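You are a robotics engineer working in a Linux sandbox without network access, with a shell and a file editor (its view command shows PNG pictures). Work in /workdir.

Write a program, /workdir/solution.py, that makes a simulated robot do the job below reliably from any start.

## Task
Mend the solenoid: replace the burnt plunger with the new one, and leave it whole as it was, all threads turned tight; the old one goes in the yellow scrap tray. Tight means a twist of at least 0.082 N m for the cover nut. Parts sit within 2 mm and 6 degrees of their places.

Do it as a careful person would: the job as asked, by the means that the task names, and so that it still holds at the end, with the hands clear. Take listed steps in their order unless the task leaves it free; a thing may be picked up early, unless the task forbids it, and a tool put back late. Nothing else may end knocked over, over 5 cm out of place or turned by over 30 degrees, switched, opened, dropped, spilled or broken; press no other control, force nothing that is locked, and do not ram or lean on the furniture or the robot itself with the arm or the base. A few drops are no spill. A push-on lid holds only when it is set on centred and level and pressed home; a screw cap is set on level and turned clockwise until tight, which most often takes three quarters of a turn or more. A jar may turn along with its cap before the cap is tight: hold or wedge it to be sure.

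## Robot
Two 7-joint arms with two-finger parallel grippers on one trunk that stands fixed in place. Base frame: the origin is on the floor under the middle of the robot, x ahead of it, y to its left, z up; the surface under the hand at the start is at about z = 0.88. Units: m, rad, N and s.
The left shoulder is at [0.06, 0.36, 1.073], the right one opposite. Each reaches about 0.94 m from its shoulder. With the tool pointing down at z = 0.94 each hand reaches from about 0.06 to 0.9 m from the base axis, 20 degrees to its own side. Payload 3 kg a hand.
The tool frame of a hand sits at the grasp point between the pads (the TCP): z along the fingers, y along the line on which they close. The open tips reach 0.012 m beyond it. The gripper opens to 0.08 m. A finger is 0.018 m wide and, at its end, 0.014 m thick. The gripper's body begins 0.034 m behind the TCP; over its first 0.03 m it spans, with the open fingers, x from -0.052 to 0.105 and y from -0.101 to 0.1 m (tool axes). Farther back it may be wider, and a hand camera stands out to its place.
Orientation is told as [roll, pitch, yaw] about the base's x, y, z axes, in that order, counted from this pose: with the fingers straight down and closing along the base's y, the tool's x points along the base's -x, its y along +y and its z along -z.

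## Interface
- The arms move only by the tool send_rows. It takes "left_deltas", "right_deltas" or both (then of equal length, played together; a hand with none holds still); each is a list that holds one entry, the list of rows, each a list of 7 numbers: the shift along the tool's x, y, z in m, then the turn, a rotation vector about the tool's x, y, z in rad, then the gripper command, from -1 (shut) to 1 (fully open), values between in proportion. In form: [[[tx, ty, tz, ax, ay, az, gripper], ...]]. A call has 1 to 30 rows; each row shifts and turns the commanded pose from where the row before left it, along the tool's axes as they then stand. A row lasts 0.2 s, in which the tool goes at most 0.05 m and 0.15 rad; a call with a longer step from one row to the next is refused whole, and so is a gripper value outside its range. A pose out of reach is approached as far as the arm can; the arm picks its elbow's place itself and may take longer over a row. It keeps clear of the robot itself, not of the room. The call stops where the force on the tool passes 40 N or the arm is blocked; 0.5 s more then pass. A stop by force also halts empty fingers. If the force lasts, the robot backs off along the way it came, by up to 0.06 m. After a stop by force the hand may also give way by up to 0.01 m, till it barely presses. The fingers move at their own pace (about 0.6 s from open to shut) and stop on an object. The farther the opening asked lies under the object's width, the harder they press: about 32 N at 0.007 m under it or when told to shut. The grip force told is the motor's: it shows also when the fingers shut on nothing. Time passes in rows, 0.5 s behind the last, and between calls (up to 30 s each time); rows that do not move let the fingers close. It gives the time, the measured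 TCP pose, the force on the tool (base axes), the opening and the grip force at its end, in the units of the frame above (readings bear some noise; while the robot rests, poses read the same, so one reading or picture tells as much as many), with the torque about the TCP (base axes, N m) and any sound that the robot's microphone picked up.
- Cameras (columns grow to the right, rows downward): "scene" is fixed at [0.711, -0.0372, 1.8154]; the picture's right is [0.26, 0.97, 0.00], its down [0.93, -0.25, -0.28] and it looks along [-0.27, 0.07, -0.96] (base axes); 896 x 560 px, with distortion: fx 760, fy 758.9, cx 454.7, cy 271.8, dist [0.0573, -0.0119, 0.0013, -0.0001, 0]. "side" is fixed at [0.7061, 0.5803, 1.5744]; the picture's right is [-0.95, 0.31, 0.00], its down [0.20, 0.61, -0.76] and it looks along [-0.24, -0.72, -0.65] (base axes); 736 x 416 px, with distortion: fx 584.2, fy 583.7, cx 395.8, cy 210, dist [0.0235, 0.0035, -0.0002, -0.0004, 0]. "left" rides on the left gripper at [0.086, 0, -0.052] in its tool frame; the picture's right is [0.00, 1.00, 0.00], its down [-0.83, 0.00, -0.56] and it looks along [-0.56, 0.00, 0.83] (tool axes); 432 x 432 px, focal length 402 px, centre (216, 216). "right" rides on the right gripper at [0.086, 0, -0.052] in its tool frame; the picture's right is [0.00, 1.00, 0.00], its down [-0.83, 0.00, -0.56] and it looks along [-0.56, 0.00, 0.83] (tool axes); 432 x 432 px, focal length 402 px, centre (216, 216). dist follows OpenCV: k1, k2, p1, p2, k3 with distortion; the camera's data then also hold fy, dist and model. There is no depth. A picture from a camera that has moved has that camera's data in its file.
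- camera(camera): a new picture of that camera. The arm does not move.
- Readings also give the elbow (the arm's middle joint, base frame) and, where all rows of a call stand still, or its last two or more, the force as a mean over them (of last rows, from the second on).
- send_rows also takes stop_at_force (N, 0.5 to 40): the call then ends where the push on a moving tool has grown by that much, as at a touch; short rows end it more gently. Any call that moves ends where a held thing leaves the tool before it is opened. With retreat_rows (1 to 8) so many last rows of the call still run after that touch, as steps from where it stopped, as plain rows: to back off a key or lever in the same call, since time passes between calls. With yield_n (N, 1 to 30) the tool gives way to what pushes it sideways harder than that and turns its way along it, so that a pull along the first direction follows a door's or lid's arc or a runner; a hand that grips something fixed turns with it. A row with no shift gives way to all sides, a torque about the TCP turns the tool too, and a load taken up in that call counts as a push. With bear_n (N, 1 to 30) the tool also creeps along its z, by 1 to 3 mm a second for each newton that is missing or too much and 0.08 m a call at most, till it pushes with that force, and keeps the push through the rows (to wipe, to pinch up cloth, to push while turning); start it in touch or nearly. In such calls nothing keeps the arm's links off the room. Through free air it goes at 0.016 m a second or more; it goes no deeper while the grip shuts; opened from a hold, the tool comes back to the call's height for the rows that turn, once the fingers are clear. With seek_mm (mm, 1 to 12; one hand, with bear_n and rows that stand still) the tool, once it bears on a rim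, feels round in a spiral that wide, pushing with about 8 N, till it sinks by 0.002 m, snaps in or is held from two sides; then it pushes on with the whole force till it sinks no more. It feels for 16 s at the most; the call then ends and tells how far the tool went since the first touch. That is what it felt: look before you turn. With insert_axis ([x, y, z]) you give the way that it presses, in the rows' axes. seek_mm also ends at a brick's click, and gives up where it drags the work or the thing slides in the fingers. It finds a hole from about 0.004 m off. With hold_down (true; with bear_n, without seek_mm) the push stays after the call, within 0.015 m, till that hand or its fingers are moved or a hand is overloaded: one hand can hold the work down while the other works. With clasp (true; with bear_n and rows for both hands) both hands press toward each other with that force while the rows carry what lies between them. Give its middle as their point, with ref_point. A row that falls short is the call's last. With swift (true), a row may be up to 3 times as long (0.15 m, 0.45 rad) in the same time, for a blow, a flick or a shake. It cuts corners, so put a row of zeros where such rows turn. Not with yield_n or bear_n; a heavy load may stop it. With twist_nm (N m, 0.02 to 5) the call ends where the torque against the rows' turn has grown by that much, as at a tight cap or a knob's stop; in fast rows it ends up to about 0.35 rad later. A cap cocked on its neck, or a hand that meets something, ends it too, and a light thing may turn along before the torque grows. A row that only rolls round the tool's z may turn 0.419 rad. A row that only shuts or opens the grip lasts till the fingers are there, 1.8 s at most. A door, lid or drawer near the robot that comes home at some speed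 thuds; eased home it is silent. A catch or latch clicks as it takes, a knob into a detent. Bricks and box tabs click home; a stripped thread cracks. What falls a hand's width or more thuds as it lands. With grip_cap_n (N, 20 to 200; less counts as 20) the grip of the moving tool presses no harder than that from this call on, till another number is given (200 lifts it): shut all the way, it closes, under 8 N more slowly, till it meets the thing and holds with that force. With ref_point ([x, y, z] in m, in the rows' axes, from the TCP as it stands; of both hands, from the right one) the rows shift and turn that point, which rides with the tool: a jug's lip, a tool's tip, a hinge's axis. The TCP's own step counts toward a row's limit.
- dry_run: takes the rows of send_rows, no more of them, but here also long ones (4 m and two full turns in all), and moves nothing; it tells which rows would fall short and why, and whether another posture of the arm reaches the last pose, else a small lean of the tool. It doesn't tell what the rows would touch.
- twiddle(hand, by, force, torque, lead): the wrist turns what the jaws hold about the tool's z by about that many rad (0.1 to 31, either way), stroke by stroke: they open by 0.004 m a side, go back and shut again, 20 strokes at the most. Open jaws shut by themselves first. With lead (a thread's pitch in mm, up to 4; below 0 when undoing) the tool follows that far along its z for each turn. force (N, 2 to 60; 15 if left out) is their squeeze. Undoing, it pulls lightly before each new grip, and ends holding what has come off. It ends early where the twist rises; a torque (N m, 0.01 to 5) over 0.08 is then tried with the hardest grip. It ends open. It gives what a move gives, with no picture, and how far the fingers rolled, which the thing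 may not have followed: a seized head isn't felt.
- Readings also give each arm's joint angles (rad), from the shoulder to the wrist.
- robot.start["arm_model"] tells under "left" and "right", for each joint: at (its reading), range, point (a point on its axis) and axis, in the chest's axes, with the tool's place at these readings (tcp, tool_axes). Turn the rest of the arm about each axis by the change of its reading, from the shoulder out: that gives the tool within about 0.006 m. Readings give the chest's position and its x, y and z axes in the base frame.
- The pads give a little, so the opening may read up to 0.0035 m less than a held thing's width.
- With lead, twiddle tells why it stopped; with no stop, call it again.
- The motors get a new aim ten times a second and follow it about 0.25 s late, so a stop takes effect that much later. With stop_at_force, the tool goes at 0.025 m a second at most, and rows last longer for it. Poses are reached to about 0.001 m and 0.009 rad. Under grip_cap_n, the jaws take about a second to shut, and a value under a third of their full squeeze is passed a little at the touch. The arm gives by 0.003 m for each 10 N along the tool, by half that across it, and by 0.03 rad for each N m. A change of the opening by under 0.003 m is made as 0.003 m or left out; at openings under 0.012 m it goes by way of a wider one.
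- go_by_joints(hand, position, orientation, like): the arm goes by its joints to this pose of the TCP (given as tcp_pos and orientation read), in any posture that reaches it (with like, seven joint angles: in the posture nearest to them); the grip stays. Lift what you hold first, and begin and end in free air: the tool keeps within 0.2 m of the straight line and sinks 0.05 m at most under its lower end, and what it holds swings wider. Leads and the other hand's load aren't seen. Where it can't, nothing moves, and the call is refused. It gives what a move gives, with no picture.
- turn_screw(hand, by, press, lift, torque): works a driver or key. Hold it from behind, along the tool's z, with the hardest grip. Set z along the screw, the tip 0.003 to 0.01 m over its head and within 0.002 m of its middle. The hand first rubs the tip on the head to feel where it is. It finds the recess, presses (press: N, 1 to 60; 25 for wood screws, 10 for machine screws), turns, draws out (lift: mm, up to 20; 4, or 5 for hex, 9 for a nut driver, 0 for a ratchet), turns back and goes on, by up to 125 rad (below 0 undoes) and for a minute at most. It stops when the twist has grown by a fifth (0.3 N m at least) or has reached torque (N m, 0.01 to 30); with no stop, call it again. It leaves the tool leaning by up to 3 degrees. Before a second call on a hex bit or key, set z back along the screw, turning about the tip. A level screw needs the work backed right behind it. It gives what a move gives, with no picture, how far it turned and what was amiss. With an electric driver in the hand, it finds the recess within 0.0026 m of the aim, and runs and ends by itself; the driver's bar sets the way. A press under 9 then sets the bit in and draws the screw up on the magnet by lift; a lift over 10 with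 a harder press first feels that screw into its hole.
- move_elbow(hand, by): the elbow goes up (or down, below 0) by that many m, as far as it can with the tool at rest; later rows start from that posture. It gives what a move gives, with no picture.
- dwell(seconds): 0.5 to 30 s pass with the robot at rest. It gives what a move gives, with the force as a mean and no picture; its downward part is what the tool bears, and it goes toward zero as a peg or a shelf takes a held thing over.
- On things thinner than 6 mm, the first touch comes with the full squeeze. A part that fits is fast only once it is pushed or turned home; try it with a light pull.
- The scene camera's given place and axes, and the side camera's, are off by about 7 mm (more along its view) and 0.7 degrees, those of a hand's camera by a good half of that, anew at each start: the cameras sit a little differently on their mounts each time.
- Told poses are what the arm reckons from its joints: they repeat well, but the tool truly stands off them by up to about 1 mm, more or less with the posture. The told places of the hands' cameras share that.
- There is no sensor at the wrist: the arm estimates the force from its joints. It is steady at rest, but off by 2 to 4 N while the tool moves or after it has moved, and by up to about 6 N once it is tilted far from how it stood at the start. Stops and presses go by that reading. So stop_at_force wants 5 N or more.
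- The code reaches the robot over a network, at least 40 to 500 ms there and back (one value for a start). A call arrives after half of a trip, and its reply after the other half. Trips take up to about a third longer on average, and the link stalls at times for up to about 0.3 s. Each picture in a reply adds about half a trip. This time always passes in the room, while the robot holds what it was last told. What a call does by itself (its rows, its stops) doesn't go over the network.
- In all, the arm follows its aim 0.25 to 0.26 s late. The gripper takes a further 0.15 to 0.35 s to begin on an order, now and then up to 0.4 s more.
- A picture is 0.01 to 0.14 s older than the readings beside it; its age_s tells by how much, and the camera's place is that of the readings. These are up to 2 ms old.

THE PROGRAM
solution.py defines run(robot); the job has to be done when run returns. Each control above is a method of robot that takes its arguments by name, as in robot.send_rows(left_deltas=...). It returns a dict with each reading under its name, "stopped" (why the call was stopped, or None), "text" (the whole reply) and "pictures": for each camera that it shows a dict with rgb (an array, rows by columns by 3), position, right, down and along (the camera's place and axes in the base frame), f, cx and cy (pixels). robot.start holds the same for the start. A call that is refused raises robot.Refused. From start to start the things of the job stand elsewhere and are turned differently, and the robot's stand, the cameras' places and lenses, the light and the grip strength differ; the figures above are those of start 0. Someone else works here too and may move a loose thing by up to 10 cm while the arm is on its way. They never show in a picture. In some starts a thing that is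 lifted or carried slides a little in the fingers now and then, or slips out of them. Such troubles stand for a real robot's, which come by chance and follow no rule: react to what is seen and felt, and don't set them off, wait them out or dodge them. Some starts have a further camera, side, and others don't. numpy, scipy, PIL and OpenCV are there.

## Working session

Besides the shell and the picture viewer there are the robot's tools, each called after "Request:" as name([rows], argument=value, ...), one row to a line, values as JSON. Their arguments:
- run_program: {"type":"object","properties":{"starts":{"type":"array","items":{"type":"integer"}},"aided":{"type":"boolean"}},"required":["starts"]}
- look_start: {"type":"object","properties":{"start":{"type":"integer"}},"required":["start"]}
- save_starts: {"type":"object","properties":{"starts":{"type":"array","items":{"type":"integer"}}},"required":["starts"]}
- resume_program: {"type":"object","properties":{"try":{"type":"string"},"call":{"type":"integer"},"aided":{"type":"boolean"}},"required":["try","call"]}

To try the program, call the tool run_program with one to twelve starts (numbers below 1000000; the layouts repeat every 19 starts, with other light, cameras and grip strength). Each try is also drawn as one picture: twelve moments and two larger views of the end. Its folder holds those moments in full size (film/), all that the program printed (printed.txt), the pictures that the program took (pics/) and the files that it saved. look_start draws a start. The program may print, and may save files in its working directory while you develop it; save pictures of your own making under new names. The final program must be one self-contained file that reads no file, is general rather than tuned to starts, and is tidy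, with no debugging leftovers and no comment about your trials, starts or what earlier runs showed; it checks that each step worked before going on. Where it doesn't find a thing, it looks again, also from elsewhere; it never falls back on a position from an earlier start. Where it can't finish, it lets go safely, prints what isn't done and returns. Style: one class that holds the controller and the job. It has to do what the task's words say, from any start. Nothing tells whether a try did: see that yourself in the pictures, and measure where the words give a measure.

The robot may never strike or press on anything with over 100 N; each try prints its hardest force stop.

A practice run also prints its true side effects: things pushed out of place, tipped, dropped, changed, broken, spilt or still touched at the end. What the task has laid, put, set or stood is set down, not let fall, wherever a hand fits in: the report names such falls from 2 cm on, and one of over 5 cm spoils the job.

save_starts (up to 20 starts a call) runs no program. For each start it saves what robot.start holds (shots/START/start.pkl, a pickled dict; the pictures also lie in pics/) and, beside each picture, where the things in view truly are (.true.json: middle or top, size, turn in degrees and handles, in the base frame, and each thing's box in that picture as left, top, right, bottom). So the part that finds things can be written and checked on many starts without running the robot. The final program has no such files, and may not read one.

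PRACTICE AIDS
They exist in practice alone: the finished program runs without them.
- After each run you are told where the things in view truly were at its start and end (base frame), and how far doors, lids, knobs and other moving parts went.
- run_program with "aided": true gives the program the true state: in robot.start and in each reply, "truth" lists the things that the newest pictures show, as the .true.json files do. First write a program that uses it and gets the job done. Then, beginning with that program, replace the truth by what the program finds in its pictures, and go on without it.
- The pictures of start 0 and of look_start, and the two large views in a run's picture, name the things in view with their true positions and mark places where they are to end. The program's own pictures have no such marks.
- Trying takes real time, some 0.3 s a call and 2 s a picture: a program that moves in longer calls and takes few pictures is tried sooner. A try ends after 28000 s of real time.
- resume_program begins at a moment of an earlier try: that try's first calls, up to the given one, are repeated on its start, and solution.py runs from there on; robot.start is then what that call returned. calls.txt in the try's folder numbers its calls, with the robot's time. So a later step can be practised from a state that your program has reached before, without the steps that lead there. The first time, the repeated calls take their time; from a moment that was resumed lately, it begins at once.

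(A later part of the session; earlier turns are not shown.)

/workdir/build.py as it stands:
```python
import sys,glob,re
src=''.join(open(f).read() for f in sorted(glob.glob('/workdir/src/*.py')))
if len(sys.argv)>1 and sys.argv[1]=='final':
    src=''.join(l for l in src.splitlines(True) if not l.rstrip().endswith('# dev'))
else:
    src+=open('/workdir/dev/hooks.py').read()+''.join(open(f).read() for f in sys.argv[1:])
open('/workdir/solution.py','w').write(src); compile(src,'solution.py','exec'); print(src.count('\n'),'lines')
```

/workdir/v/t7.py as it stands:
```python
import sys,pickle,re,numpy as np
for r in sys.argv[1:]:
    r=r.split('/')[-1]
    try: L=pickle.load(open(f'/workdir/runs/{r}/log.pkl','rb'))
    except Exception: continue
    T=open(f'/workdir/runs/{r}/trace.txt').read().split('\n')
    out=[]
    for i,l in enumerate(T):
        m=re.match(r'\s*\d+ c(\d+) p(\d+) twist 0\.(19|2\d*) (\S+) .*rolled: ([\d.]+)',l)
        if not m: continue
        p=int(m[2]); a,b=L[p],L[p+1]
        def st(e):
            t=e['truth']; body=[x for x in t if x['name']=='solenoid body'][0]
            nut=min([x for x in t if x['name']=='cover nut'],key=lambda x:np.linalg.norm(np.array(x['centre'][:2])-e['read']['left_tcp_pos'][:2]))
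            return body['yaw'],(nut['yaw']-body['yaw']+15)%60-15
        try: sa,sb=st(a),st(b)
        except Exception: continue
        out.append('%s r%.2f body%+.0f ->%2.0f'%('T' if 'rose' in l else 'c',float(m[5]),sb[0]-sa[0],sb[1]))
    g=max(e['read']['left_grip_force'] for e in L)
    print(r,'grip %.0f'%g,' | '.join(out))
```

Request:
run_program(starts=[150,151,152,153,154,155,156,157,158,160,161,162], aided=true)

```text
start 150: the program ran to its end; ended at 1292 s after 515 calls; force stops 0; side effects: none; picture: runs/029_start150/film.png
truly, at the start (base frame, m): solenoid body middle [0.624, 0.004, 0.927], turned -132.0 degrees; new plunger middle [0.627, 0.161, 0.911], turned 119.0 degrees; cover seal middle [0.625, 0.003, 0.954], turned -132.0 degrees; solenoid cover middle [0.625, 0.003, 0.966], turned -132.0 degrees; cover nut middle [0.648, -0.018, 0.965], turned -132.0 degrees; cover nut middle [0.628, 0.045, 0.965], turned -132.0 degrees; cover nut middle [0.583, -0.004, 0.965], turned -132.0 degrees; yellow scrap tray top [0.408, -0.054, 0.884], turned -148.0 degrees; vice jaw middle [0.588, -0.345, 0.958], slid to 0.03 (shut 0.0, open 0.09); vice handle middle [0.527, -0.407, 0.942], turned to 2160.0 degrees (shut 0.0, open 6480.0); wooden plunger block middle [0.481, 0.05, 0.891], turned -152.0 degrees; rusty rotor middle [0.766, -0.101, 0.929], turned -135.0 degrees; yellow scrap tray middle [0.408, -0.054, 0.894], turned -148.0 degrees; bright rotor middle [0.851, -0.016, 0.929], turned -135.0 degrees
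truly, at the end (base frame, m): solenoid body middle [0.63, 0.003, 0.927], turned -139.0 degrees; new plunger middle [0.626, 0.007, 0.931], turned 176.0 degrees; cover seal middle [0.632, 0.002, 0.954], turned -138.0 degrees; solenoid cover middle [0.632, 0.001, 0.966], turned -139.0 degrees; cover nut middle [0.652, -0.022, 0.965], turned -15.0 degrees; cover nut middle [0.639, 0.043, 0.965], turned -13.0 degrees; cover nut middle [0.589, -0.001, 0.965], turned -15.0 degrees; burnt plunger middle [0.399, -0.042, 0.915], turned 126.0 degrees; yellow scrap tray top [0.408, -0.054, 0.884], turned -148.0 degrees
truly, parts that move: vice jaw slides from 0 (shut) to 90 (open) mm: 30 at the start, 30 to 30 on the way, 30 at the end; vice handle turns from 0 (shut) to 6480 (open) degrees: 2160 at the start, 2160 to 2160 on the way, 2160 at the end; upper right drawer slides from 0 (shut) to 320 (open) mm: 0 at the start, 0 to 0 on the way, 0 at the end
The solenoid is mended.

start 151: the program ran to its end; ended at 1352 s after 538 calls; force stops 0; side effects: none; picture: runs/029_start151/film.png
truly, at the start (base frame, m): solenoid body middle [0.73, 0.254, 0.927], turned -100.0 degrees; new plunger middle [0.627, 0.253, 0.911], turned -144.0 degrees; cover seal middle [0.731, 0.254, 0.954], turned -100.0 degrees; solenoid cover middle [0.732, 0.254, 0.966], turned -100.0 degrees; cover nut middle [0.762, 0.248, 0.965], turned -100.0 degrees; cover nut middle [0.711, 0.291, 0.965], turned -100.0 degrees; cover nut middle [0.7, 0.226, 0.965], turned -100.0 degrees; yellow scrap tray top [0.767, -0.001, 0.884], turned -92.0 degrees; wooden plunger block middle [0.627, 0.096, 0.891], turned -116.0 degrees; yellow scrap tray middle [0.767, -0.001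, 0.894], turned -92.0 degrees
truly, at the end (base frame, m): solenoid body middle [0.725, 0.253, 0.927], turned -102.0 degrees; new plunger middle [0.72, 0.255, 0.931], turned -94.0 degrees; cover seal middle [0.726, 0.253, 0.954], turned -102.0 degrees; solenoid cover middle [0.728, 0.253, 0.966], turned -101.0 degrees; cover nut middle [0.758, 0.247, 0.965], turned 24.0 degrees; cover nut middle [0.708, 0.291, 0.965], turned 25.0 degrees; cover nut middle [0.694, 0.226, 0.965], turned 25.0 degrees; burnt plunger middle [0.756, 0.004, 0.915], turned 149.0 degrees; yellow scrap tray top [0.767, -0.001, 0.884], turned -92.0 degrees
truly, parts that move: upper right drawer slides from 0 (shut) to 320 (open) mm: 0 at the start, 0 to 0 on the way, 0 at the end; vice jaw slides from 0 (shut) to 90 (open) mm: 30 at the start, 30 to 30 on the way, 30 at the end; upper middle drawer slides from 0 (shut) to 320 (open) mm: 0 at the start, 0 to 0 on the way, 0 at the end; lower right drawer slides from 0 (shut) to 320 (open) mm: 0 at the start, 0 to 0 on the way, 0 at the end; vice handle turns from 0 (shut) to 6480 (open) degrees: 2160 at the start, 2160 to 2160 on the way, 2160 at the end
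Trying again: the cover nut slid in the fingers.
The solenoid is mended.

start 152: the program ran to its end; ended at 1302 s after 507 calls; force stops 0; side effects: none; picture: runs/029_start152/film.png
truly, at the start (base frame, m): solenoid body middle [0.683, 0.088, 0.927], turned -123.0 degrees; new plunger middle [0.587, 0.0, 0.911], turned 172.0 degrees; cover seal middle [0.684, 0.087, 0.954], turned -123.0 degrees; solenoid cover middle [0.685, 0.086, 0.966], turned -123.0 degrees; cover nut middle [0.711, 0.07, 0.965], turned -123.0 degrees; cover nut middle [0.68, 0.129, 0.965], turned -123.0 degrees; cover nut middle [0.644, 0.073, 0.965], turned -123.0 degrees; yellow scrap tray top [0.529, -0.106, 0.884], turned -147.0 degrees; yellow scrap tray middle [0.529, -0.106, 0.894], turned -147.0 degrees; vice jaw middle [0.588, -0.345, 0.958], slid to 0.03 (shut 0.0, open 0.09); wooden plunger block middle [0.542, 0.071, 0.891], turned -137.0 degrees; vice handle middle [0.527, -0.407, 0.942], turned to 2160.0 degrees (shut 0.0, open 6480.0); rusty rotor middle [0.766, -0.101, 0.929], turned -135.0 degrees
truly, at the end (base frame, m): solenoid body middle [0.681, 0.087, 0.927], turned -133.0 degrees; new plunger middle [0.677, 0.091, 0.931], turned -81.0 degrees; cover seal middle [0.682, 0.086, 0.954], turned -133.0 degrees; solenoid cover middle [0.683, 0.085, 0.966], turned -133.0 degrees; cover nut middle [0.706, 0.064, 0.965], turned -10.0 degrees; cover nut middle [0.686, 0.128, 0.965], turned -8.0 degrees; cover nut middle [0.641, 0.079, 0.965], turned -7.0 degrees; burnt plunger middle [0.518, -0.095, 0.915], turned 148.0 degrees; yellow scrap tray top [0.529, -0.106, 0.884], turned -147.0 degrees
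truly, parts that move: vice jaw slides from 0 (shut) to 90 (open) mm: 30 at the start, 30 to 30 on the way, 30 at the end; vice handle turns from 0 (shut) to 6480 (open) degrees: 2160 at the start, 2160 to 2160 on the way, 2160 at the end; upper right drawer slides from 0 (shut) to 320 (open) mm: 0 at the start, 0 to 0 on the way, 0 at the end; lower right drawer slides from 0 (shut) to 320 (open) mm: 0 at the start, 0 to 0 on the way, 0 at the end; upper middle drawer slides from 0 (shut) to 320 (open) mm: 0 at the start, 0 to 0 on the way, 0 at the end
The solenoid is mended.

start 153: the program ran to its end; ended at 1407 s after 505 calls; force stops 0; side effects: none; picture: runs/029_start153/film.png
truly, at the start (base frame, m): solenoid body middle [0.585, 0.065, 0.927], turned -116.0 degrees; new plunger middle [0.696, 0.054, 0.911], turned 170.0 degrees; cover seal middle [0.586, 0.064, 0.954], turned -116.0 degrees; solenoid cover middle [0.587, 0.064, 0.966], turned -116.0 degrees; cover nut middle [0.615, 0.05, 0.965], turned -116.0 degrees; cover nut middle [0.577, 0.105, 0.965], turned -116.0 degrees; cover nut middle [0.548, 0.045, 0.965], turned -116.0 degrees; yellow scrap tray top [0.655, -0.192, 0.884], turned -117.0 degrees; shaft nut middle [0.865, 0.28, 1.026], turned -70.0 degrees; ribbed pulley middle [0.865, 0.28, 1.017], turned -70.0 degrees; yellow scrap tray middle [0.655, -0.192, 0.894], turned -117.0 degrees; pulley-up alternator middle [0.865, 0.28, 0.956], turned -70.0 degrees; wooden plunger block middle [0.637, -0.059, 0.891], turned -107.0 degrees; bright rotor middle [0.863, 0.14, 0.929], turned -90.0 degrees; vice jaw middle [0.91, -0.278, 0.958], slid to 0.03 (shut 0.0, open 0.09); clean alternator middle [0.87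, 0.5, 0.956], turned -90.0 degrees
truly, at the end (base frame, m): solenoid body middle [0.584, 0.061, 0.927], turned -130.0 degrees; new plunger middle [0.58, 0.064, 0.931], turned -141.0 degrees; cover seal middle [0.585, 0.06, 0.954], turned -130.0 degrees; solenoid cover middle [0.586, 0.059, 0.966], turned -131.0 degrees; cover nut middle [0.61, 0.039, 0.965], turned -7.0 degrees; cover nut middle [0.587, 0.102, 0.965], turned -5.0 degrees; cover nut middle [0.544, 0.051, 0.965], turned -8.0 degrees; burnt plunger middle [0.651, -0.185, 0.915], turned -54.0 degrees; yellow scrap tray top [0.655, -0.192, 0.884], turned -117.0 degrees
truly, parts that move: vice jaw slides from 0 (shut) to 90 (open) mm: 30 at the start, 30 to 30 on the way, 30 at the end; upper right drawer slides from 0 (shut) to 320 (open) mm: 0 at the start, 0 to 0 on the way, 0 at the end; lower right drawer slides from 0 (shut) to 320 (open) mm: 0 at the start, 0 to 0 on the way, 0 at the end; upper middle drawer slides from 0 (shut) to 320 (open) mm: 0 at the start, 0 to 0 on the way, 0 at the end; vice handle turns from 0 (shut) to 6480 (open) degrees: 2160 at the start, 2160 to 2160 on the way, 2160 at the end
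The solenoid is mended.

start 154: the program ran to its end; ended at 1365 s after 502 calls; force stops 0; side effects: none; picture: runs/029_start154/film.png
truly, at the start (base frame, m): solenoid body middle [0.625, 0.125, 0.927], turned -123.0 degrees; new plunger middle [0.619, -0.03, 0.911], turned 176.0 degrees; cover seal middle [0.626, 0.124, 0.954], turned -123.0 degrees; solenoid cover middle [0.627, 0.124, 0.966], turned -123.0 degrees; cover nut middle [0.653, 0.107, 0.965], turned -123.0 degrees; cover nut middle [0.623, 0.166, 0.965], turned -123.0 degrees; cover nut middle [0.587, 0.11, 0.965], turned -123.0 degrees; yellow scrap tray top [0.552, -0.156, 0.884], turned -80.0 degrees; yellow scrap tray middle [0.552, -0.156, 0.894], turned -80.0 degrees; vice jaw middle [0.86, -0.228, 0.958], slid to 0.03 (shut 0.0, open 0.09); vice handle middle [0.86, -0.316, 0.942], turned to 2160.0 degrees (shut 0.0, open 6480.0); wooden plunger block middle [0.513, 0.003, 0.891], turned -104.0 degrees; shaft nut middle [0.815, 0.33, 1.026], turned -70.0 degrees; ribbed pulley middle [0.815, 0.33, 1.017], turned -70.0 degrees; rusty rotor middle [0.813, 0.07, 0.929], turned -90.0 degrees; pulley-up alternator middle [0.815, 0.33, 0.956], turned -70.0 degrees
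truly, at the end (base frame, m): solenoid body middle [0.624, 0.124, 0.927], turned -132.0 degrees; new plunger middle [0.62, 0.127, 0.931], turned -107.0 degrees; cover seal middle [0.625, 0.123, 0.954], turned -132.0 degrees; solenoid cover middle [0.626, 0.122, 0.966], turned -132.0 degrees; cover nut middle [0.648, 0.101, 0.965], turned -5.0 degrees; cover nut middle [0.628, 0.165, 0.965], turned -8.0 degrees; cover nut middle [0.583, 0.116, 0.965], turned -10.0 degrees; burnt plunger middle [0.542, -0.145, 0.915], turned 130.0 degrees; yellow scrap tray top [0.552, -0.156, 0.884], turned -80.0 degrees
truly, parts that move: vice jaw slides from 0 (shut) to 90 (open) mm: 30 at the start, 30 to 30 on the way, 30 at the end; vice handle turns from 0 (shut) to 6480 (open) degrees: 2160 at the start, 2160 to 2160 on the way, 2160 at the end; upper right drawer slides from 0 (shut) to 320 (open) mm: 0 at the start, 0 to 0 on the way, 0 at the end; upper middle drawer slides from 0 (shut) to 320 (open) mm: 0 at the start, 0 to 0 on the way, 0 at the end; lower right drawer slides from 0 (shut) to 320 (open) mm: 0 at the start, 0 to 0 on the way, 0 at the end
The solenoid is mended.

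start 155: the program ran to its end; ended at 1289 s after 506 calls; force stops 0; side effects: none; picture: runs/029_start155/film.png
truly, at the start (base frame, m): solenoid body middle [0.434, 0.116, 0.927], turned -122.0 degrees; new plunger middle [0.513, -0.017, 0.911], turned 115.0 degrees; cover seal middle [0.435, 0.115, 0.954], turned -122.0 degrees; solenoid cover middle [0.436, 0.114, 0.966], turned -122.0 degrees; cover nut middle [0.462, 0.098, 0.965], turned -122.0 degrees; cover nut middle [0.431, 0.157, 0.965], turned -122.0 degrees; cover nut middle [0.395, 0.1, 0.965], turned -122.0 degrees; yellow scrap tray top [0.485, -0.184, 0.884], turned -100.0 degrees; vice jaw middle [0.71, -0.278, 0.958], slid to 0.03 (shut 0.0, open 0.09); shaft nut middle [0.665, 0.28, 1.026], turned -70.0 degrees; ribbed pulley middle [0.665, 0.28, 1.017], turned -70.0 degrees; rusty rotor middle [0.663, 0.02, 0.929], turned -90.0 degrees; yellow scrap tray middle [0.485, -0.184, 0.894], turned -100.0 degrees; regulator screw middle [0.651, 0.476, 1.009], turned -90.0 degrees; fitted regulator middle [0.641, 0.5, 1.022], turned -90.0 degrees; pulley-up alternator middle [0.665, 0.28, 0.956], turned -70.0 degrees
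truly, at the end (base frame, m): solenoid body middle [0.434, 0.116, 0.927], turned -138.0 degrees; new plunger middle [0.431, 0.12, 0.931], turned 21.0 degrees; cover seal middle [0.436, 0.115, 0.954], turned -138.0 degrees; solenoid cover middle [0.436, 0.114, 0.966], turned -138.0 degrees; cover nut middle [0.457, 0.091, 0.965], turned -16.0 degrees; cover nut middle [0.443, 0.157, 0.965], turned -11.0 degrees; cover nut middle [0.393, 0.112, 0.965], turned -14.0 degrees; burnt plunger middle [0.476, -0.172, 0.915], turned -47.0 degrees; yellow scrap tray top [0.485, -0.184, 0.884], turned -100.0 degrees; shaft nut middle [0.665, 0.28, 1.026], turned -70.0 degrees; ribbed pulley middle [0.665, 0.28, 1.017], turned -70.0 degrees; pulley-up alternator middle [0.665, 0.28, 0.956], turned -70.0 degrees
truly, parts that move: vice jaw slides from 0 (shut) to 90 (open) mm: 30 at the start, 30 to 30 on the way, 30 at the end; upper right drawer slides from 0 (shut) to 320 (open) mm: 0 at the start, 0 to 0 on the way, 0 at the end; vice handle turns from 0 (shut) to 6480 (open) degrees: 2160 at the start, 2160 to 2160 on the way, 2160 at the end
The solenoid is mended.

start 156: the program ran to its end; ended at 1340 s after 524 calls; force stops 0; side effects: none; picture: runs/029_start156/film.png
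truly, at the start (base frame, m): solenoid body middle [0.676, 0.136, 0.927], turned -118.0 degrees; new plunger middle [0.618, -0.032, 0.911], turned -64.0 degrees; cover seal middle [0.677, 0.135, 0.954], turned -118.0 degrees; solenoid cover middle [0.678, 0.135, 0.966], turned -118.0 degrees; cover nut middle [0.706, 0.12, 0.965], turned -118.0 degrees; cover nut middle [0.67, 0.176, 0.965], turned -118.0 degrees; cover nut middle [0.639, 0.117, 0.965], turned -118.0 degrees; yellow scrap tray top [0.507, -0.13, 0.884], turned -145.0 degrees; yellow scrap tray middle [0.507, -0.13, 0.894], turned -145.0 degrees; vice jaw middle [0.588, -0.345, 0.958], slid to 0.03 (shut 0.0, open 0.09); wooden plunger block middle [0.481, 0.02, 0.891], turned -168.0 degrees; vice handle middle [0.527, -0.407, 0.942], turned to 2160.0 degrees (shut 0.0, open 6480.0); rusty rotor middle [0.766, -0.101, 0.929], turned -135.0 degrees
truly, at the end (base frame, m): solenoid body middle [0.673, 0.138, 0.927], turned -123.0 degrees; new plunger middle [0.668, 0.141, 0.931], turned -8.0 degrees; cover seal middle [0.673, 0.137, 0.954], turned -123.0 degrees; solenoid cover middle [0.675, 0.136, 0.966], turned -122.0 degrees; cover nut middle [0.7, 0.12, 0.965], turned 121.0 degrees; cover nut middle [0.67, 0.179, 0.965], turned 4.0 degrees; cover nut middle [0.634, 0.123, 0.965], turned 3.0 degrees; burnt plunger middle [0.501, -0.118, 0.915], turned -145.0 degrees; yellow scrap tray top [0.507, -0.13, 0.884], turned -145.0 degrees
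truly, parts that move: vice jaw slides from 0 (shut) to 90 (open) mm: 30 at the start, 30 to 30 on the way, 30 at the end; vice handle turns from 0 (shut) to 6480 (open) degrees: 2160 at the start, 2160 to 2160 on the way, 2160 at the end; upper right drawer slides from 0 (shut) to 320 (open) mm: 0 at the start, 0 to 0 on the way, 0 at the end; lower right drawer slides from 0 (shut) to 320 (open) mm: 0 at the start, 0 to 0 on the way, 0 at the end; upper middle drawer slides from 0 (shut) to 320 (open) mm: 0 at the start, 0 to 0 on the way, 0 at the end
The solenoid is mended.

start 157: the program ran to its end; ended at 1397 s after 528 calls; force stops 0; side effects: none; picture: runs/029_start157/film.png
truly, at the start (base frame, m): solenoid body middle [0.655, 0.128, 0.927], turned -63.0 degrees; new plunger middle [0.524, 0.142, 0.911], turned 175.0 degrees; cover seal middle [0.656, 0.129, 0.954], turned -63.0 degrees; solenoid cover middle [0.657, 0.129, 0.966], turned -63.0 degrees; cover nut middle [0.685, 0.143, 0.965], turned -63.0 degrees; cover nut middle [0.618, 0.147, 0.965], turned -63.0 degrees; cover nut middle [0.648, 0.087, 0.965], turned -63.0 degrees; yellow scrap tray top [0.603, -0.13, 0.884], turned -83.0 degrees; yellow scrap tray middle [0.603, -0.13, 0.894], turned -83.0 degrees; wooden plunger block middle [0.524, 0.027, 0.891], turned -97.0 degrees; shaft nut middle [0.815, 0.33, 1.026], turned -70.0 degrees; ribbed pulley middle [0.815, 0.33, 1.017], turned -70.0 degrees; vice jaw middle [0.86, -0.228, 0.958], slid to 0.03 (shut 0.0, open 0.09)
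truly, at the end (base frame, m): solenoid body middle [0.659, 0.126, 0.927], turned -75.0 degrees; new plunger middle [0.653, 0.125, 0.931], turned 100.0 degrees; cover seal middle [0.66, 0.126, 0.954], turned -75.0 degrees; solenoid cover middle [0.661, 0.126, 0.966], turned -75.0 degrees; cover nut middle [0.691, 0.135, 0.965], turned 52.0 degrees; cover nut middle [0.626, 0.152, 0.965], turned 49.0 degrees; cover nut middle [0.644, 0.087, 0.965], turned 47.0 degrees; burnt plunger middle [0.593, -0.122, 0.915], turned -122.0 degrees; yellow scrap tray top [0.603, -0.13, 0.884], turned -83.0 degrees
truly, parts that move: vice jaw slides from 0 (shut) to 90 (open) mm: 30 at the start, 30 to 30 on the way, 30 at the end; upper right drawer slides from 0 (shut) to 320 (open) mm: 0 at the start, 0 to 0 on the way, 0 at the end; upper middle drawer slides from 0 (shut) to 320 (open) mm: 0 at the start, 0 to 0 on the way, 0 at the end; lower right drawer slides from 0 (shut) to 320 (open) mm: 0 at the start, 0 to 0 on the way, 0 at the end; vice handle turns from 0 (shut) to 6480 (open) degrees: 2160 at the start, 2160 to 2160 on the way, 2160 at the end
Trying again: the cover slid in the fingers.
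The solenoid is mended.

start 158: the program ran to its end; ended at 1281 s after 518 calls; force stops 0; side effects: none; picture: runs/029_start158/film.png
truly, at the start (base frame, m): solenoid body middle [0.687, 0.216, 0.927], turned -128.0 degrees; new plunger middle [0.637, 0.365, 0.911], turned -163.0 degrees; cover seal middle [0.688, 0.215, 0.954], turned -128.0 degrees; solenoid cover middle [0.689, 0.215, 0.966], turned -128.0 degrees; cover nut middle [0.714, 0.196, 0.965], turned -128.0 degrees; cover nut middle [0.688, 0.257, 0.965], turned -128.0 degrees; cover nut middle [0.648, 0.205, 0.965], turned -128.0 degrees; yellow scrap tray top [0.732, 0.066, 0.884], turned -97.0 degrees; wooden plunger block middle [0.626, 0.039, 0.891], turned -77.0 degrees; yellow scrap tray middle [0.732, 0.066, 0.894], turned -97.0 degrees
truly, at the end (base frame, m): solenoid body middle [0.688, 0.213, 0.927], turned -132.0 degrees; new plunger middle [0.684, 0.217, 0.931], turned -129.0 degrees; cover seal middle [0.689, 0.212, 0.954], turned -132.0 degrees; solenoid cover middle [0.69, 0.212, 0.966], turned -132.0 degrees; cover nut middle [0.713, 0.191, 0.965], turned -6.0 degrees; cover nut middle [0.692, 0.254, 0.965], turned -5.0 degrees; cover nut middle [0.648, 0.205, 0.965], turned -7.0 degrees; burnt plunger middle [0.719, 0.072, 0.915], turned -172.0 degrees; yellow scrap tray top [0.732, 0.066, 0.884], turned -97.0 degrees
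truly, parts that move: upper right drawer slides from 0 (shut) to 320 (open) mm: 0 at the start, 0 to 0 on the way, 0 at the end; vice jaw slides from 0 (shut) to 90 (open) mm: 30 at the start, 30 to 30 on the way, 30 at the end; lower right drawer slides from 0 (shut) to 320 (open) mm: 0 at the start, 0 to 0 on the way, 0 at the end; vice handle turns from 0 (shut) to 6480 (open) degrees: 2160 at the start, 2160 to 2160 on the way, 2160 at the end
The solenoid is mended.

start 160: the program ran to its end; ended at 1335 s after 523 calls; force stops 0; side effects: none; picture: runs/029_start160/film.png
truly, at the start (base frame, m): solenoid body middle [0.672, 0.126, 0.927], turned -27.0 degrees; new plunger middle [0.685, 0.016, 0.911], turned 17.0 degrees; cover seal middle [0.673, 0.127, 0.954], turned -27.0 degrees; solenoid cover middle [0.673, 0.128, 0.966], turned -27.0 degrees; cover nut middle [0.688, 0.155, 0.965], turned -27.0 degrees; cover nut middle [0.631, 0.119, 0.965], turned -27.0 degrees; cover nut middle [0.691, 0.089, 0.965], turned -27.0 degrees; yellow scrap tray top [0.583, -0.178, 0.884], turned -65.0 degrees; yellow scrap tray middle [0.583, -0.178, 0.894], turned -65.0 degrees; wooden plunger block middle [0.599, -0.029, 0.891], turned -66.0 degrees; shaft nut middle [0.865, 0.28, 1.026], turned -70.0 degrees; ribbed pulley middle [0.865, 0.28, 1.017], turned -70.0 degrees; pulley-up alternator middle [0.865, 0.28, 0.956], turned -70.0 degrees; fitted regulator middle [0.841, 0.5, 1.022], turned -90.0 degrees; bright rotor middle [0.863, 0.14, 0.929], turned -90.0 degrees; clean alternator middle [0.87, 0.5, 0.956], turned -90.0 degrees
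truly, at the end (base frame, m): solenoid body middle [0.671, 0.13, 0.927], turned -29.0 degrees; new plunger middle [0.668, 0.126, 0.931], turned 149.0 degrees; cover seal middle [0.671, 0.132, 0.954], turned -29.0 degrees; solenoid cover middle [0.672, 0.133, 0.966], turned -29.0 degrees; cover nut middle [0.687, 0.159, 0.965], turned 100.0 degrees; cover nut middle [0.63, 0.125, 0.965], turned 100.0 degrees; cover nut middle [0.688, 0.092, 0.965], turned 97.0 degrees; burnt plunger middle [0.572, -0.168, 0.915], turned -76.0 degrees; yellow scrap tray top [0.583, -0.178, 0.884], turned -65.0 degrees
truly, parts that move: upper right drawer slides from 0 (shut) to 320 (open) mm: 0 at the start, 0 to 0 on the way, 0 at the end; upper middle drawer slides from 0 (shut) to 320 (open) mm: 0 at the start, 0 to 0 on the way, 0 at the end; vice jaw slides from 0 (shut) to 90 (open) mm: 30 at the start, 30 to 30 on the way, 30 at the end; vice handle turns from 0 (shut) to 6480 (open) degrees: 2160 at the start, 2160 to 2160 on the way, 2160 at the end
The solenoid is mended.

start 161: the program ran to its end; ended at 1488 s after 525 calls; force stops 0; side effects: none; picture: runs/029_start161/film.png
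truly, at the start (base frame, m): solenoid body middle [0.587, 0.163, 0.927], turned -56.0 degrees; new plunger middle [0.641, -0.017, 0.911], turned -56.0 degrees; cover seal middle [0.588, 0.164, 0.954], turned -56.0 degrees; solenoid cover middle [0.588, 0.165, 0.966], turned -56.0 degrees; cover nut middle [0.614, 0.182, 0.965], turned -56.0 degrees; cover nut middle [0.548, 0.177, 0.965], turned -56.0 degrees; cover nut middle [0.585, 0.122, 0.965], turned -56.0 degrees; yellow scrap tray top [0.561, -0.143, 0.884], turned -92.0 degrees; yellow scrap tray middle [0.561, -0.143, 0.894], turned -92.0 degrees; wooden plunger block middle [0.54, -0.004, 0.891], turned -71.0 degrees; shaft nut middle [0.815, 0.33, 1.026], turned -70.0 degrees; ribbed pulley middle [0.815, 0.33, 1.017], turned -70.0 degrees; fitted regulator middle [0.791, 0.55, 1.022], turned -90.0 degrees; pulley-up alternator middle [0.815, 0.33, 0.956], turned -70.0 degrees; vice jaw middle [0.86, -0.228, 0.958], slid to 0.03 (shut 0.0, open 0.09); rusty rotor middle [0.813, 0.07, 0.929], turned -90.0 degrees
truly, at the end (base frame, m): solenoid body middle [0.59, 0.16, 0.927], turned -59.0 degrees; new plunger middle [0.585, 0.158, 0.931], turned -72.0 degrees; cover seal middle [0.591, 0.161, 0.954], turned -59.0 degrees; solenoid cover middle [0.592, 0.161, 0.966], turned -59.0 degrees; cover nut middle [0.618, 0.177, 0.965], turned 69.0 degrees; cover nut middle [0.552, 0.177, 0.965], turned 67.0 degrees; cover nut middle [0.586, 0.119, 0.965], turned 63.0 degrees; burnt plunger middle [0.549, -0.134, 0.915], turned -127.0 degrees; yellow scrap tray top [0.561, -0.143, 0.884], turned -92.0 degrees
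truly, parts that move: vice jaw slides from 0 (shut) to 90 (open) mm: 30 at the start, 30 to 30 on the way, 30 at the end; upper right drawer slides from 0 (shut) to 320 (open) mm: 0 at the start, 0 to 0 on the way, 0 at the end; lower right drawer slides from 0 (shut) to 320 (open) mm: 0 at the start, 0 to 0 on the way, 0 at the end; vice handle turns from 0 (shut) to 6480 (open) degrees: 2160 at the start, 2160 to 2160 on the way, 2160 at the end
Trying again: the new plunger slipped out of the fingers.
The solenoid is mended.

start 162: the program ran to its end; ended at 1293 s after 536 calls; force stops 0; side effects: none; picture: runs/029_start162/film.png
truly, at the start (base frame, m): solenoid body middle [0.725, 0.15, 0.927], turned -121.0 degrees; new plunger middle [0.598, 0.119, 0.911], turned 129.0 degrees; cover seal middle [0.726, 0.15, 0.954], turned -121.0 degrees; solenoid cover middle [0.727, 0.149, 0.966], turned -121.0 degrees; cover nut middle [0.753, 0.133, 0.965], turned -121.0 degrees; cover nut middle [0.721, 0.192, 0.965], turned -121.0 degrees; cover nut middle [0.687, 0.134, 0.965], turned -121.0 degrees; yellow scrap tray top [0.699, -0.152, 0.884], turned -102.0 degrees; yellow scrap tray middle [0.699, -0.152, 0.894], turned -102.0 degrees; wooden plunger block middle [0.61, 0.015, 0.891], turned -77.0 degrees; vice jaw middle [0.96, -0.228, 0.958], slid to 0.03 (shut 0.0, open 0.09); shaft nut middle [0.915, 0.33, 1.026], turned -70.0 degrees
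truly, at the end (base frame, m): solenoid body middle [0.733, 0.146, 0.927], turned -128.0 degrees; cover seal middle [0.734, 0.145, 0.954], turned -128.0 degrees; solenoid cover middle [0.735, 0.144, 0.966], turned -128.0 degrees; cover nut middle [0.759, 0.125, 0.965], turned -5.0 degrees; cover nut middle [0.734, 0.187, 0.965], turned -3.0 degrees; cover nut middle [0.693, 0.135, 0.965], turned -6.0 degrees; burnt plunger middle [0.677, -0.143, 0.914], turned -170.0 degrees; yellow scrap tray top [0.698, -0.152, 0.884], turned -102.0 degrees
truly, parts that move: vice jaw slides from 0 (shut) to 90 (open) mm: 30 at the start, 30 to 30 on the way, 30 at the end; upper right drawer slides from 0 (shut) to 320 (open) mm: 0 at the start, 0 to 0 on the way, 0 at the end; upper middle drawer slides from 0 (shut) to 320 (open) mm: 0 at the start, 0 to 0 on the way, 0 at the end; vice handle turns from 0 (shut) to 6480 (open) degrees: 2160 at the start, 2160 to 2160 on the way, 2160 at the end; lower right drawer slides from 0 (shut) to 320 (open) mm: 0 at the start, 0 to 0 on the way, 0 at the end
Trying again: the cover nut slid in the fingers.
The solenoid is mended.
```

```bash
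cd /workdir && cat dev/drop.py && python v/t7.py runs/029_start* && grep -h "TOUCH\|STOP\|SOUND" runs/029_start*/trace.txt | cut -c1-150 | head -20; cp -r src src_029
```

```text
# forced drops: each carry lets go once with some chance, somewhere on the way
class Drop(Dev):
    def __init__(s, robot):
        super().__init__(robot)
        s.rng = np.random.default_rng(int(abs(robot.start['left_tcp_pos'][0]) * 1e6) + SEED); s.dropped = set(); s.travelling = False
    def travel(s, *a, **k):
        s.travelling = True
        try: super().travel(*a, **k)
        finally: s.travelling = False
    def send(s, rows, **o):
        if s.held and s.travelling and len(rows) >= 4 and not o and np.abs(np.array(rows)[:, :2]).sum() > 0.05 and s.robot.tag not in s.dropped:
            s.dropped.add(s.robot.tag)
            if s.rng.random() < CHANCE.get(s.held.kind.name, 0.5):
                n = int(s.rng.integers(0, len(rows) - 1)); wide = row(s.held.kind.width + 0.008)[6]
                cut = [r[:6] + [wide if i >= n else r[6]] for i, r in enumerate((rows + 3 * [row(0)])[:n + 3])]
                for i in range(0, len(cut), 30): s.readings = s.robot.send_rows(left_deltas=[cut[i:i + 30]])
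                s.readings = s.robot.send_rows(left_deltas=[[row(0)]])
                s.trace('DROPPED', s.held.kind.name, n, len(rows), 'from centre', apart(s.tool().t, s.solenoid.pose.t))
                s.note_slip()
        return super().send(rows, **o)
Dev = Drop
SEED, CHANCE = 2, {'cover nut': 0.25, 'cover': 0.4, 'arc shield': 0.35, 'new plunger': 0.5, 'burnt plunger': 0.5}
029_start150 grip 42 T r0.04 body-2 -> 5 | T r0.00 body-2 -> 5 | T r0.04 body-1 -> 4 | c r0.10 body-1 -> 4 | T r0.02 body-3 -> 4 | T r0.00 body-3 -> 4
029_start151 grip 24 T r0.04 body-3 -> 7 | c r0.10 body-3 -> 7 | T r0.02 body+0 -> 7 | c r0.10 body+0 -> 7 | T r0.02 body-2 -> 6 | c r0.10 body-2 -> 6
029_start152 grip 35 T r0.04 body-2 -> 5 | c r0.10 body-2 -> 5 | T r0.02 body-3 -> 7 | c r0.10 body-3 -> 7 | T r0.04 body-3 -> 3 | T r0.00 body-3 -> 3
029_start153 grip 29 T r0.04 body-4 -> 5 | c r0.10 body-4 -> 5 | T r0.04 body-3 -> 2 | c r0.10 body-3 -> 2 | T r0.04 body-3 -> 3 | c r0.10 body-3 -> 3
029_start154 grip 37 T r0.02 body-4 -> 5 | c r0.10 body-4 -> 5 | T r0.02 body-2 -> 2 | c r0.10 body-2 -> 2 | T r0.02 body-3 -> 7 | T r0.00 body-3 -> 7
029_start155 grip 29 T r0.02 body-3 -> 7 | c r0.10 body-3 -> 7 | T r0.04 body-4 -> 4 | c r0.10 body-4 -> 4 | T r0.04 body-1 -> 2 | T r0.00 body-1 -> 2
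029_start156 grip 41 T r0.04 body-1 -> 7 | c r0.10 body-1 -> 7 | T r0.04 body-3 -> 6 | c r0.10 body-3 -> 6 | T r0.04 body-2 -> 4 | c r0.10 body-2 -> 4
029_start157 grip 43 T r0.04 body-5 -> 7 | T r0.00 body-5 -> 7 | T r0.04 body-2 -> 4 | c r0.10 body-2 -> 4 | T r0.02 body-4 -> 2 | c r0.10 body-4 -> 2
029_start158 grip 42 T r0.04 body-2 -> 6 | c r0.10 body-2 -> 6 | T r0.04 body-2 -> 5 | c r0.10 body-2 -> 5 | T r0.12 body-3 -> 6 | c r0.10 body-3 -> 6
029_start160 grip 21 T r0.04 body+1 -> 9 | c r0.10 body+1 -> 9 | c r0.30 body+0 -> 9 | T r0.02 body+0 -> 6 | c r0.10 body+0 -> 6
029_start161 grip 36 T r0.02 body-2 -> 7 | T r0.00 body-2 -> 7 | T r0.04 body-5 -> 6 | c r0.10 body-5 -> 6 | T r0.02 body-2 -> 2 | T r0.00 body-2 -> 2
029_start162 grip 36 T r0.02 body-2 -> 4 | c r0.10 body-2 -> 4 | T r0.04 body-4 -> 2 | c r0.10 body-4 -> 2 | T r0.02 body-1 -> 3 | T r0.00 body-1 -> 3
 635 c272 p66 TOUCH [0.6232, 0.0081, 0.9945] [0.8, -1.3, -0.4]
1179 c456 p105 TOUCH [0.6459, 0.1032, 0.9882] [-2.9, -1.1, -0.6]
1114 c460 p107 TOUCH [0.4559, 0.0954, 0.9885] [1.4, 4.1, 0.6]
 715 c334 p79 TOUCH [0.6859, 0.2568, 0.9869] [0.1, 2.1, -0.5]
1093 c461 p105 TOUCH [0.7121, 0.1935, 0.989] [-1.1, 1.0, -0.4]
1095 c462 p105 TOUCH [0.7122, 0.1933, 0.989] [-1.1, 1.2, -0.5]
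1100 c467 p105 TOUCH [0.7114, 0.1929, 0.9883] [-1.4, 1.4, 0.1]
1101 c468 p105 TOUCH [0.7113, 0.193, 0.9881] [-1.4, 1.1, 0.1]
 694 c254 p60 STOP stopped in row 3 (left hand): the held thing left the tool; the commanded pose is now the measured one
1107 c479 p111 TOUCH [0.7584, 0.1261, 0.9881] [-0.8, 1.7, 2.0]
1108 c480 p111 TOUCH [0.7581, 0.1261, 0.9879] [-0.9, 1.8, 1.9]
1113 c485 p111 TOUCH [0.7588, 0.1257, 0.9885] [-1.1, 1.8, 1.6]
1114 c486 p111 TOUCH [0.7598, 0.1269, 0.9883] [-1.3, 2.2, 1.8]
```

```bash
cd /workdir && python build.py dev/drop.py
```

```text
1777 lines
```

Request:
run_program(starts=[163,164,165,166,167,168,170,172,173,178], aided=true)

```text
start 163: the program ran to its end; ended at 707 s after 206 calls; force stops 0; side effects: sol nut is still touched; picture: runs/030_start163/film.png
truly, at the start (base frame, m): solenoid body middle [0.501, 0.118, 0.927], turned -115.0 degrees; new plunger middle [0.622, 0.08, 0.911], turned -175.0 degrees; cover seal middle [0.502, 0.118, 0.954], turned -115.0 degrees; solenoid cover middle [0.503, 0.117, 0.966], turned -115.0 degrees; cover nut middle [0.531, 0.104, 0.965], turned -115.0 degrees; cover nut middle [0.493, 0.159, 0.965], turned -115.0 degrees; cover nut middle [0.465, 0.099, 0.965], turned -115.0 degrees; yellow scrap tray top [0.548, -0.202, 0.884], turned -80.0 degrees; yellow scrap tray middle [0.548, -0.202, 0.894], turned -80.0 degrees; shaft nut middle [0.765, 0.28, 1.026], turned -70.0 degrees; ribbed pulley middle [0.765, 0.28, 1.017], turned -70.0 degrees; vice jaw middle [0.81, -0.278, 0.958], slid to 0.03 (shut 0.0, open 0.09); wooden plunger block middle [0.511, -0.005, 0.891], turned -86.0 degrees; pulley-up alternator middle [0.765, 0.28, 0.956], turned -70.0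 degrees; fitted regulator middle [0.741, 0.5, 1.022], turned -90.0 degrees; vice handle middle [0.81, -0.366, 0.942], turned to 2160.0 degrees (shut 0.0, open 6480.0)
truly, at the end (base frame, m): solenoid body middle [0.5, 0.118, 0.927], turned -114.0 degrees; new plunger middle [0.622, 0.08, 0.911], turned -175.0 degrees; cover seal middle [0.501, 0.118, 0.954], turned -114.0 degrees; solenoid cover middle [0.502, 0.118, 0.966], turned -114.0 degrees; cover nut middle [0.53, 0.105, 0.965], turned -114.0 degrees; cover nut middle [0.557, 0.287, 0.885], turned 65.0 degrees; cover nut middle [0.536, 0.361, 1.03], turned -30.0 degrees; yellow scrap tray top [0.548, -0.202, 0.884], turned -80.0 degrees; shaft nut middle [0.765, 0.28, 1.026], turned -70.0 degrees; ribbed pulley middle [0.765, 0.28, 1.017], turned -70.0 degrees; fitted regulator middle [0.741, 0.5, 1.022], turned -90.0 degrees; pulley-up alternator middle [0.765, 0.28, 0.956], turned -70.0 degrees; clean alternator middle [0.77, 0.5, 0.956], turned -90.0 degrees; bright rotor middle [0.763, 0.14, 0.929], turned -90.0 degrees; upper middle drawer middle [0.541, 0.577, 0.736], slid to 0.0 (shut 0.0, open 0.32); wooden plunger block middle [0.511, -0.005, 0.891], turned -86.0 degrees
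truly, parts that move: vice jaw slides from 0 (shut) to 90 (open) mm: 30 at the start, 30 to 30 on the way, 30 at the end; vice handle turns from 0 (shut) to 6480 (open) degrees: 2160 at the start, 2160 to 2160 on the way, 2160 at the end; upper right drawer slides from 0 (shut) to 320 (open) mm: 0 at the start, 0 to 0 on the way, 0 at the end; upper middle drawer slides from 0 (shut) to 320 (open) mm: 0 at the start, 0 to 0 on the way, 0 at the end
Trying again: the cover nut slipped out of the fingers.
Trying again: something is in the way of the cover nut.
Trying again: something is in the way of the cover nut.
Trying again: something is in the way of the cover nut.
Trying again: something is in the way of the cover nut.
Trying again: something is in the way of the cover nut.
Trying again: something is in the way of the cover nut.
Trying again: something is in the way of the cover nut.
Trying again: something is in the way of the cover nut.
Trying again: something is in the way of the cover nut.
Trying again: something is in the way of the cover nut.
Trying again: something is in the way of the cover nut.
Trying again: something is in the way of the cover nut.
Trying again: something is in the way of the cover nut.
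Trying again: something is in the way of the cover nut.
Trying again: something is in the way of the cover nut.
Trying again: something is in the way of the cover nut.
Giving up: it went wrong at every try. Not done: take off cover nut 2; take off cover nut 3; take off the cover; take off the arc shield; put the burnt plunger in the scrap tray; fit the new plunger; fit the arc shield; fit the cover; screw on cover nut 1; screw on cover nut 2; screw on cover nut 3.
Trying again: something is in the way of the cover nut.
Trying again: something is in the way of the cover nut.
Trying again: something is in the way of the cover nut.
Trying again: something is in the way of the cover nut.
Trying again: something is in the way of the cover nut.
Trying again: something is in the way of the cover nut.
Trying again: something is in the way of the cover nut.
Trying again: something is in the way of the cover nut.
Trying again: something is in the way of the cover nut.
Trying again: something is in the way of the cover nut.
Trying again: something is in the way of the cover nut.
Trying again: something is in the way of the cover nut.
Trying again: something is in the way of the cover nut.
Trying again: something is in the way of the cover nut.
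Trying again: something is in the way of the cover nut.
Trying again: something is in the way of the cover nut.
The hand stays where it is: it went wrong at every try.

start 164: the program ran to its end; ended at 498 s after 154 calls; force stops 0; side effects: sol nut is still touched; picture: runs/030_start164/film.png
truly, at the start (base frame, m): solenoid body middle [0.601, 0.273, 0.927], turned -73.0 degrees; new plunger middle [0.557, 0.166, 0.911], turned 163.0 degrees; cover seal middle [0.602, 0.273, 0.954], turned -73.0 degrees; solenoid cover middle [0.603, 0.274, 0.966], turned -73.0 degrees; cover nut middle [0.633, 0.282, 0.965], turned -73.0 degrees; cover nut middle [0.568, 0.298, 0.965], turned -73.0 degrees; cover nut middle [0.587, 0.234, 0.965], turned -73.0 degrees; yellow scrap tray top [0.592, -0.069, 0.884], turned -103.0 degrees; yellow scrap tray middle [0.592, -0.069, 0.894], turned -103.0 degrees; wooden plunger block middle [0.638, 0.135, 0.891], turned -55.0 degrees; shaft nut middle [0.865, 0.43, 1.026], turned -70.0 degrees; ribbed pulley middle [0.865, 0.43, 1.017], turned -70.0 degrees; fitted regulator middle [0.841, 0.65, 1.022], turned -90.0 degrees; regulator screw middle [0.851, 0.626, 1.009], turned -90.0 degrees
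truly, at the end (base frame, m): solenoid body middle [0.603, 0.274, 0.927], turned -72.0 degrees; new plunger middle [0.557, 0.166, 0.911], turned 163.0 degrees; cover seal middle [0.605, 0.274, 0.954], turned -72.0 degrees; solenoid cover middle [0.606, 0.274, 0.966], turned -72.0 degrees; cover nut middle [0.625, 0.512, 1.031], turned -135.0 degrees; cover nut middle [0.57, 0.298, 0.965], turned -72.0 degrees; cover nut middle [0.59, 0.234, 0.965], turned -72.0 degrees; yellow scrap tray top [0.592, -0.069, 0.884], turned -103.0 degrees; ribbed pulley middle [0.865, 0.43, 1.017], turned -70.0 degrees; pulley-up alternator middle [0.865, 0.43, 0.956], turned -70.0 degrees; clean alternator middle [0.87, 0.65, 0.956], turned -90.0 degrees; bright rotor middle [0.863, 0.29, 0.929], turned -90.0 degrees; upper middle drawer middle [0.641, 0.727, 0.736], slid to 0.0 (shut 0.0, open 0.32); wooden plunger block middle [0.638, 0.135, 0.891], turned -55.0 degrees; wire brush middle [1.002, 0.591, 0.903], turned -88.0 degrees; upper right drawer middle [0.641, 0.202, 0.736], slid to 0.0 (shut 0.0, open 0.32)
truly, parts that move: upper right drawer slides from 0 (shut) to 320 (open) mm: 0 at the start, 0 to 0 on the way, 0 at the end; lower right drawer slides from 0 (shut) to 320 (open) mm: 0 at the start, 0 to 0 on the way, 0 at the end; upper middle drawer slides from 0 (shut) to 320 (open) mm: 0 at the start, 0 to 0 on the way, 0 at the end; vice jaw slides from 0 (shut) to 90 (open) mm: 30 at the start, 30 to 30 on the way, 30 at the end; vice handle turns from 0 (shut) to 6480 (open) degrees: 2160 at the start, 2160 to 2160 on the way, 2160 at the end
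Trying again: something is in the way of the cover nut.
Trying again: something is in the way of the cover nut.
Trying again: something is in the way of the cover nut.
Trying again: something is in the way of the cover nut.
Trying again: something is in the way of the cover nut.
Trying again: something is in the way of the cover nut.
Trying again: something is in the way of the cover nut.
Trying again: something is in the way of the cover nut.
Trying again: something is in the way of the cover nut.
Trying again: something is in the way of the cover nut.
Trying again: something is in the way of the cover nut.
Trying again: something is in the way of the cover nut.
Trying again: something is in the way of the cover nut.
Trying again: something is in the way of the cover nut.
Trying again: something is in the way of the cover nut.
Trying again: something is in the way of the cover nut.
Giving up: it went wrong at every try. Not done: take off cover nut 1; take off cover nut 2; take off cover nut 3; take off the cover; take off the arc shield; put the burnt plunger in the scrap tray; fit the new plunger; fit the arc shield; fit the cover; screw on cover nut 1; screw on cover nut 2; screw on cover nut 3.
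Trying again: something is in the way of the cover nut.
Trying again: something is in the way of the cover nut.
Trying again: something is in the way of the cover nut.
Trying again: something is in the way of the cover nut.
Trying again: something is in the way of the cover nut.
Trying again: something is in the way of the cover nut.
Trying again: something is in the way of the cover nut.
Trying again: something is in the way of the cover nut.
Trying again: something is in the way of the cover nut.
Trying again: something is in the way of the cover nut.
Trying again: something is in the way of the cover nut.
Trying again: something is in the way of the cover nut.
Trying again: something is in the way of the cover nut.
Trying again: something is in the way of the cover nut.
Trying again: something is in the way of the cover nut.
Trying again: something is in the way of the cover nut.
The hand stays where it is: it went wrong at every try.

start 165: the program ran to its end; ended at 419 s after 158 calls; force stops 0; side effects: sol nut is still touched; picture: runs/030_start165/film.png
truly, at the start (base frame, m): solenoid body middle [0.68, 0.14, 0.927], turned -81.0 degrees; new plunger middle [0.765, -0.107, 0.911], turned -162.0 degrees; cover seal middle [0.682, 0.14, 0.954], turned -81.0 degrees; solenoid cover middle [0.683, 0.141, 0.966], turned -81.0 degrees; cover nut middle [0.713, 0.146, 0.965], turned -81.0 degrees; cover nut middle [0.651, 0.169, 0.965], turned -81.0 degrees; cover nut middle [0.662, 0.103, 0.965], turned -81.0 degrees; yellow scrap tray top [0.643, -0.204, 0.884], turned -76.0 degrees; yellow scrap tray middle [0.643, -0.204, 0.894], turned -76.0 degrees; wooden plunger block middle [0.574, -0.066, 0.891], turned -59.0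 degrees; shaft nut middle [0.865, 0.28, 1.026], turned -70.0 degrees; ribbed pulley middle [0.865, 0.28, 1.017], turned -70.0 degrees
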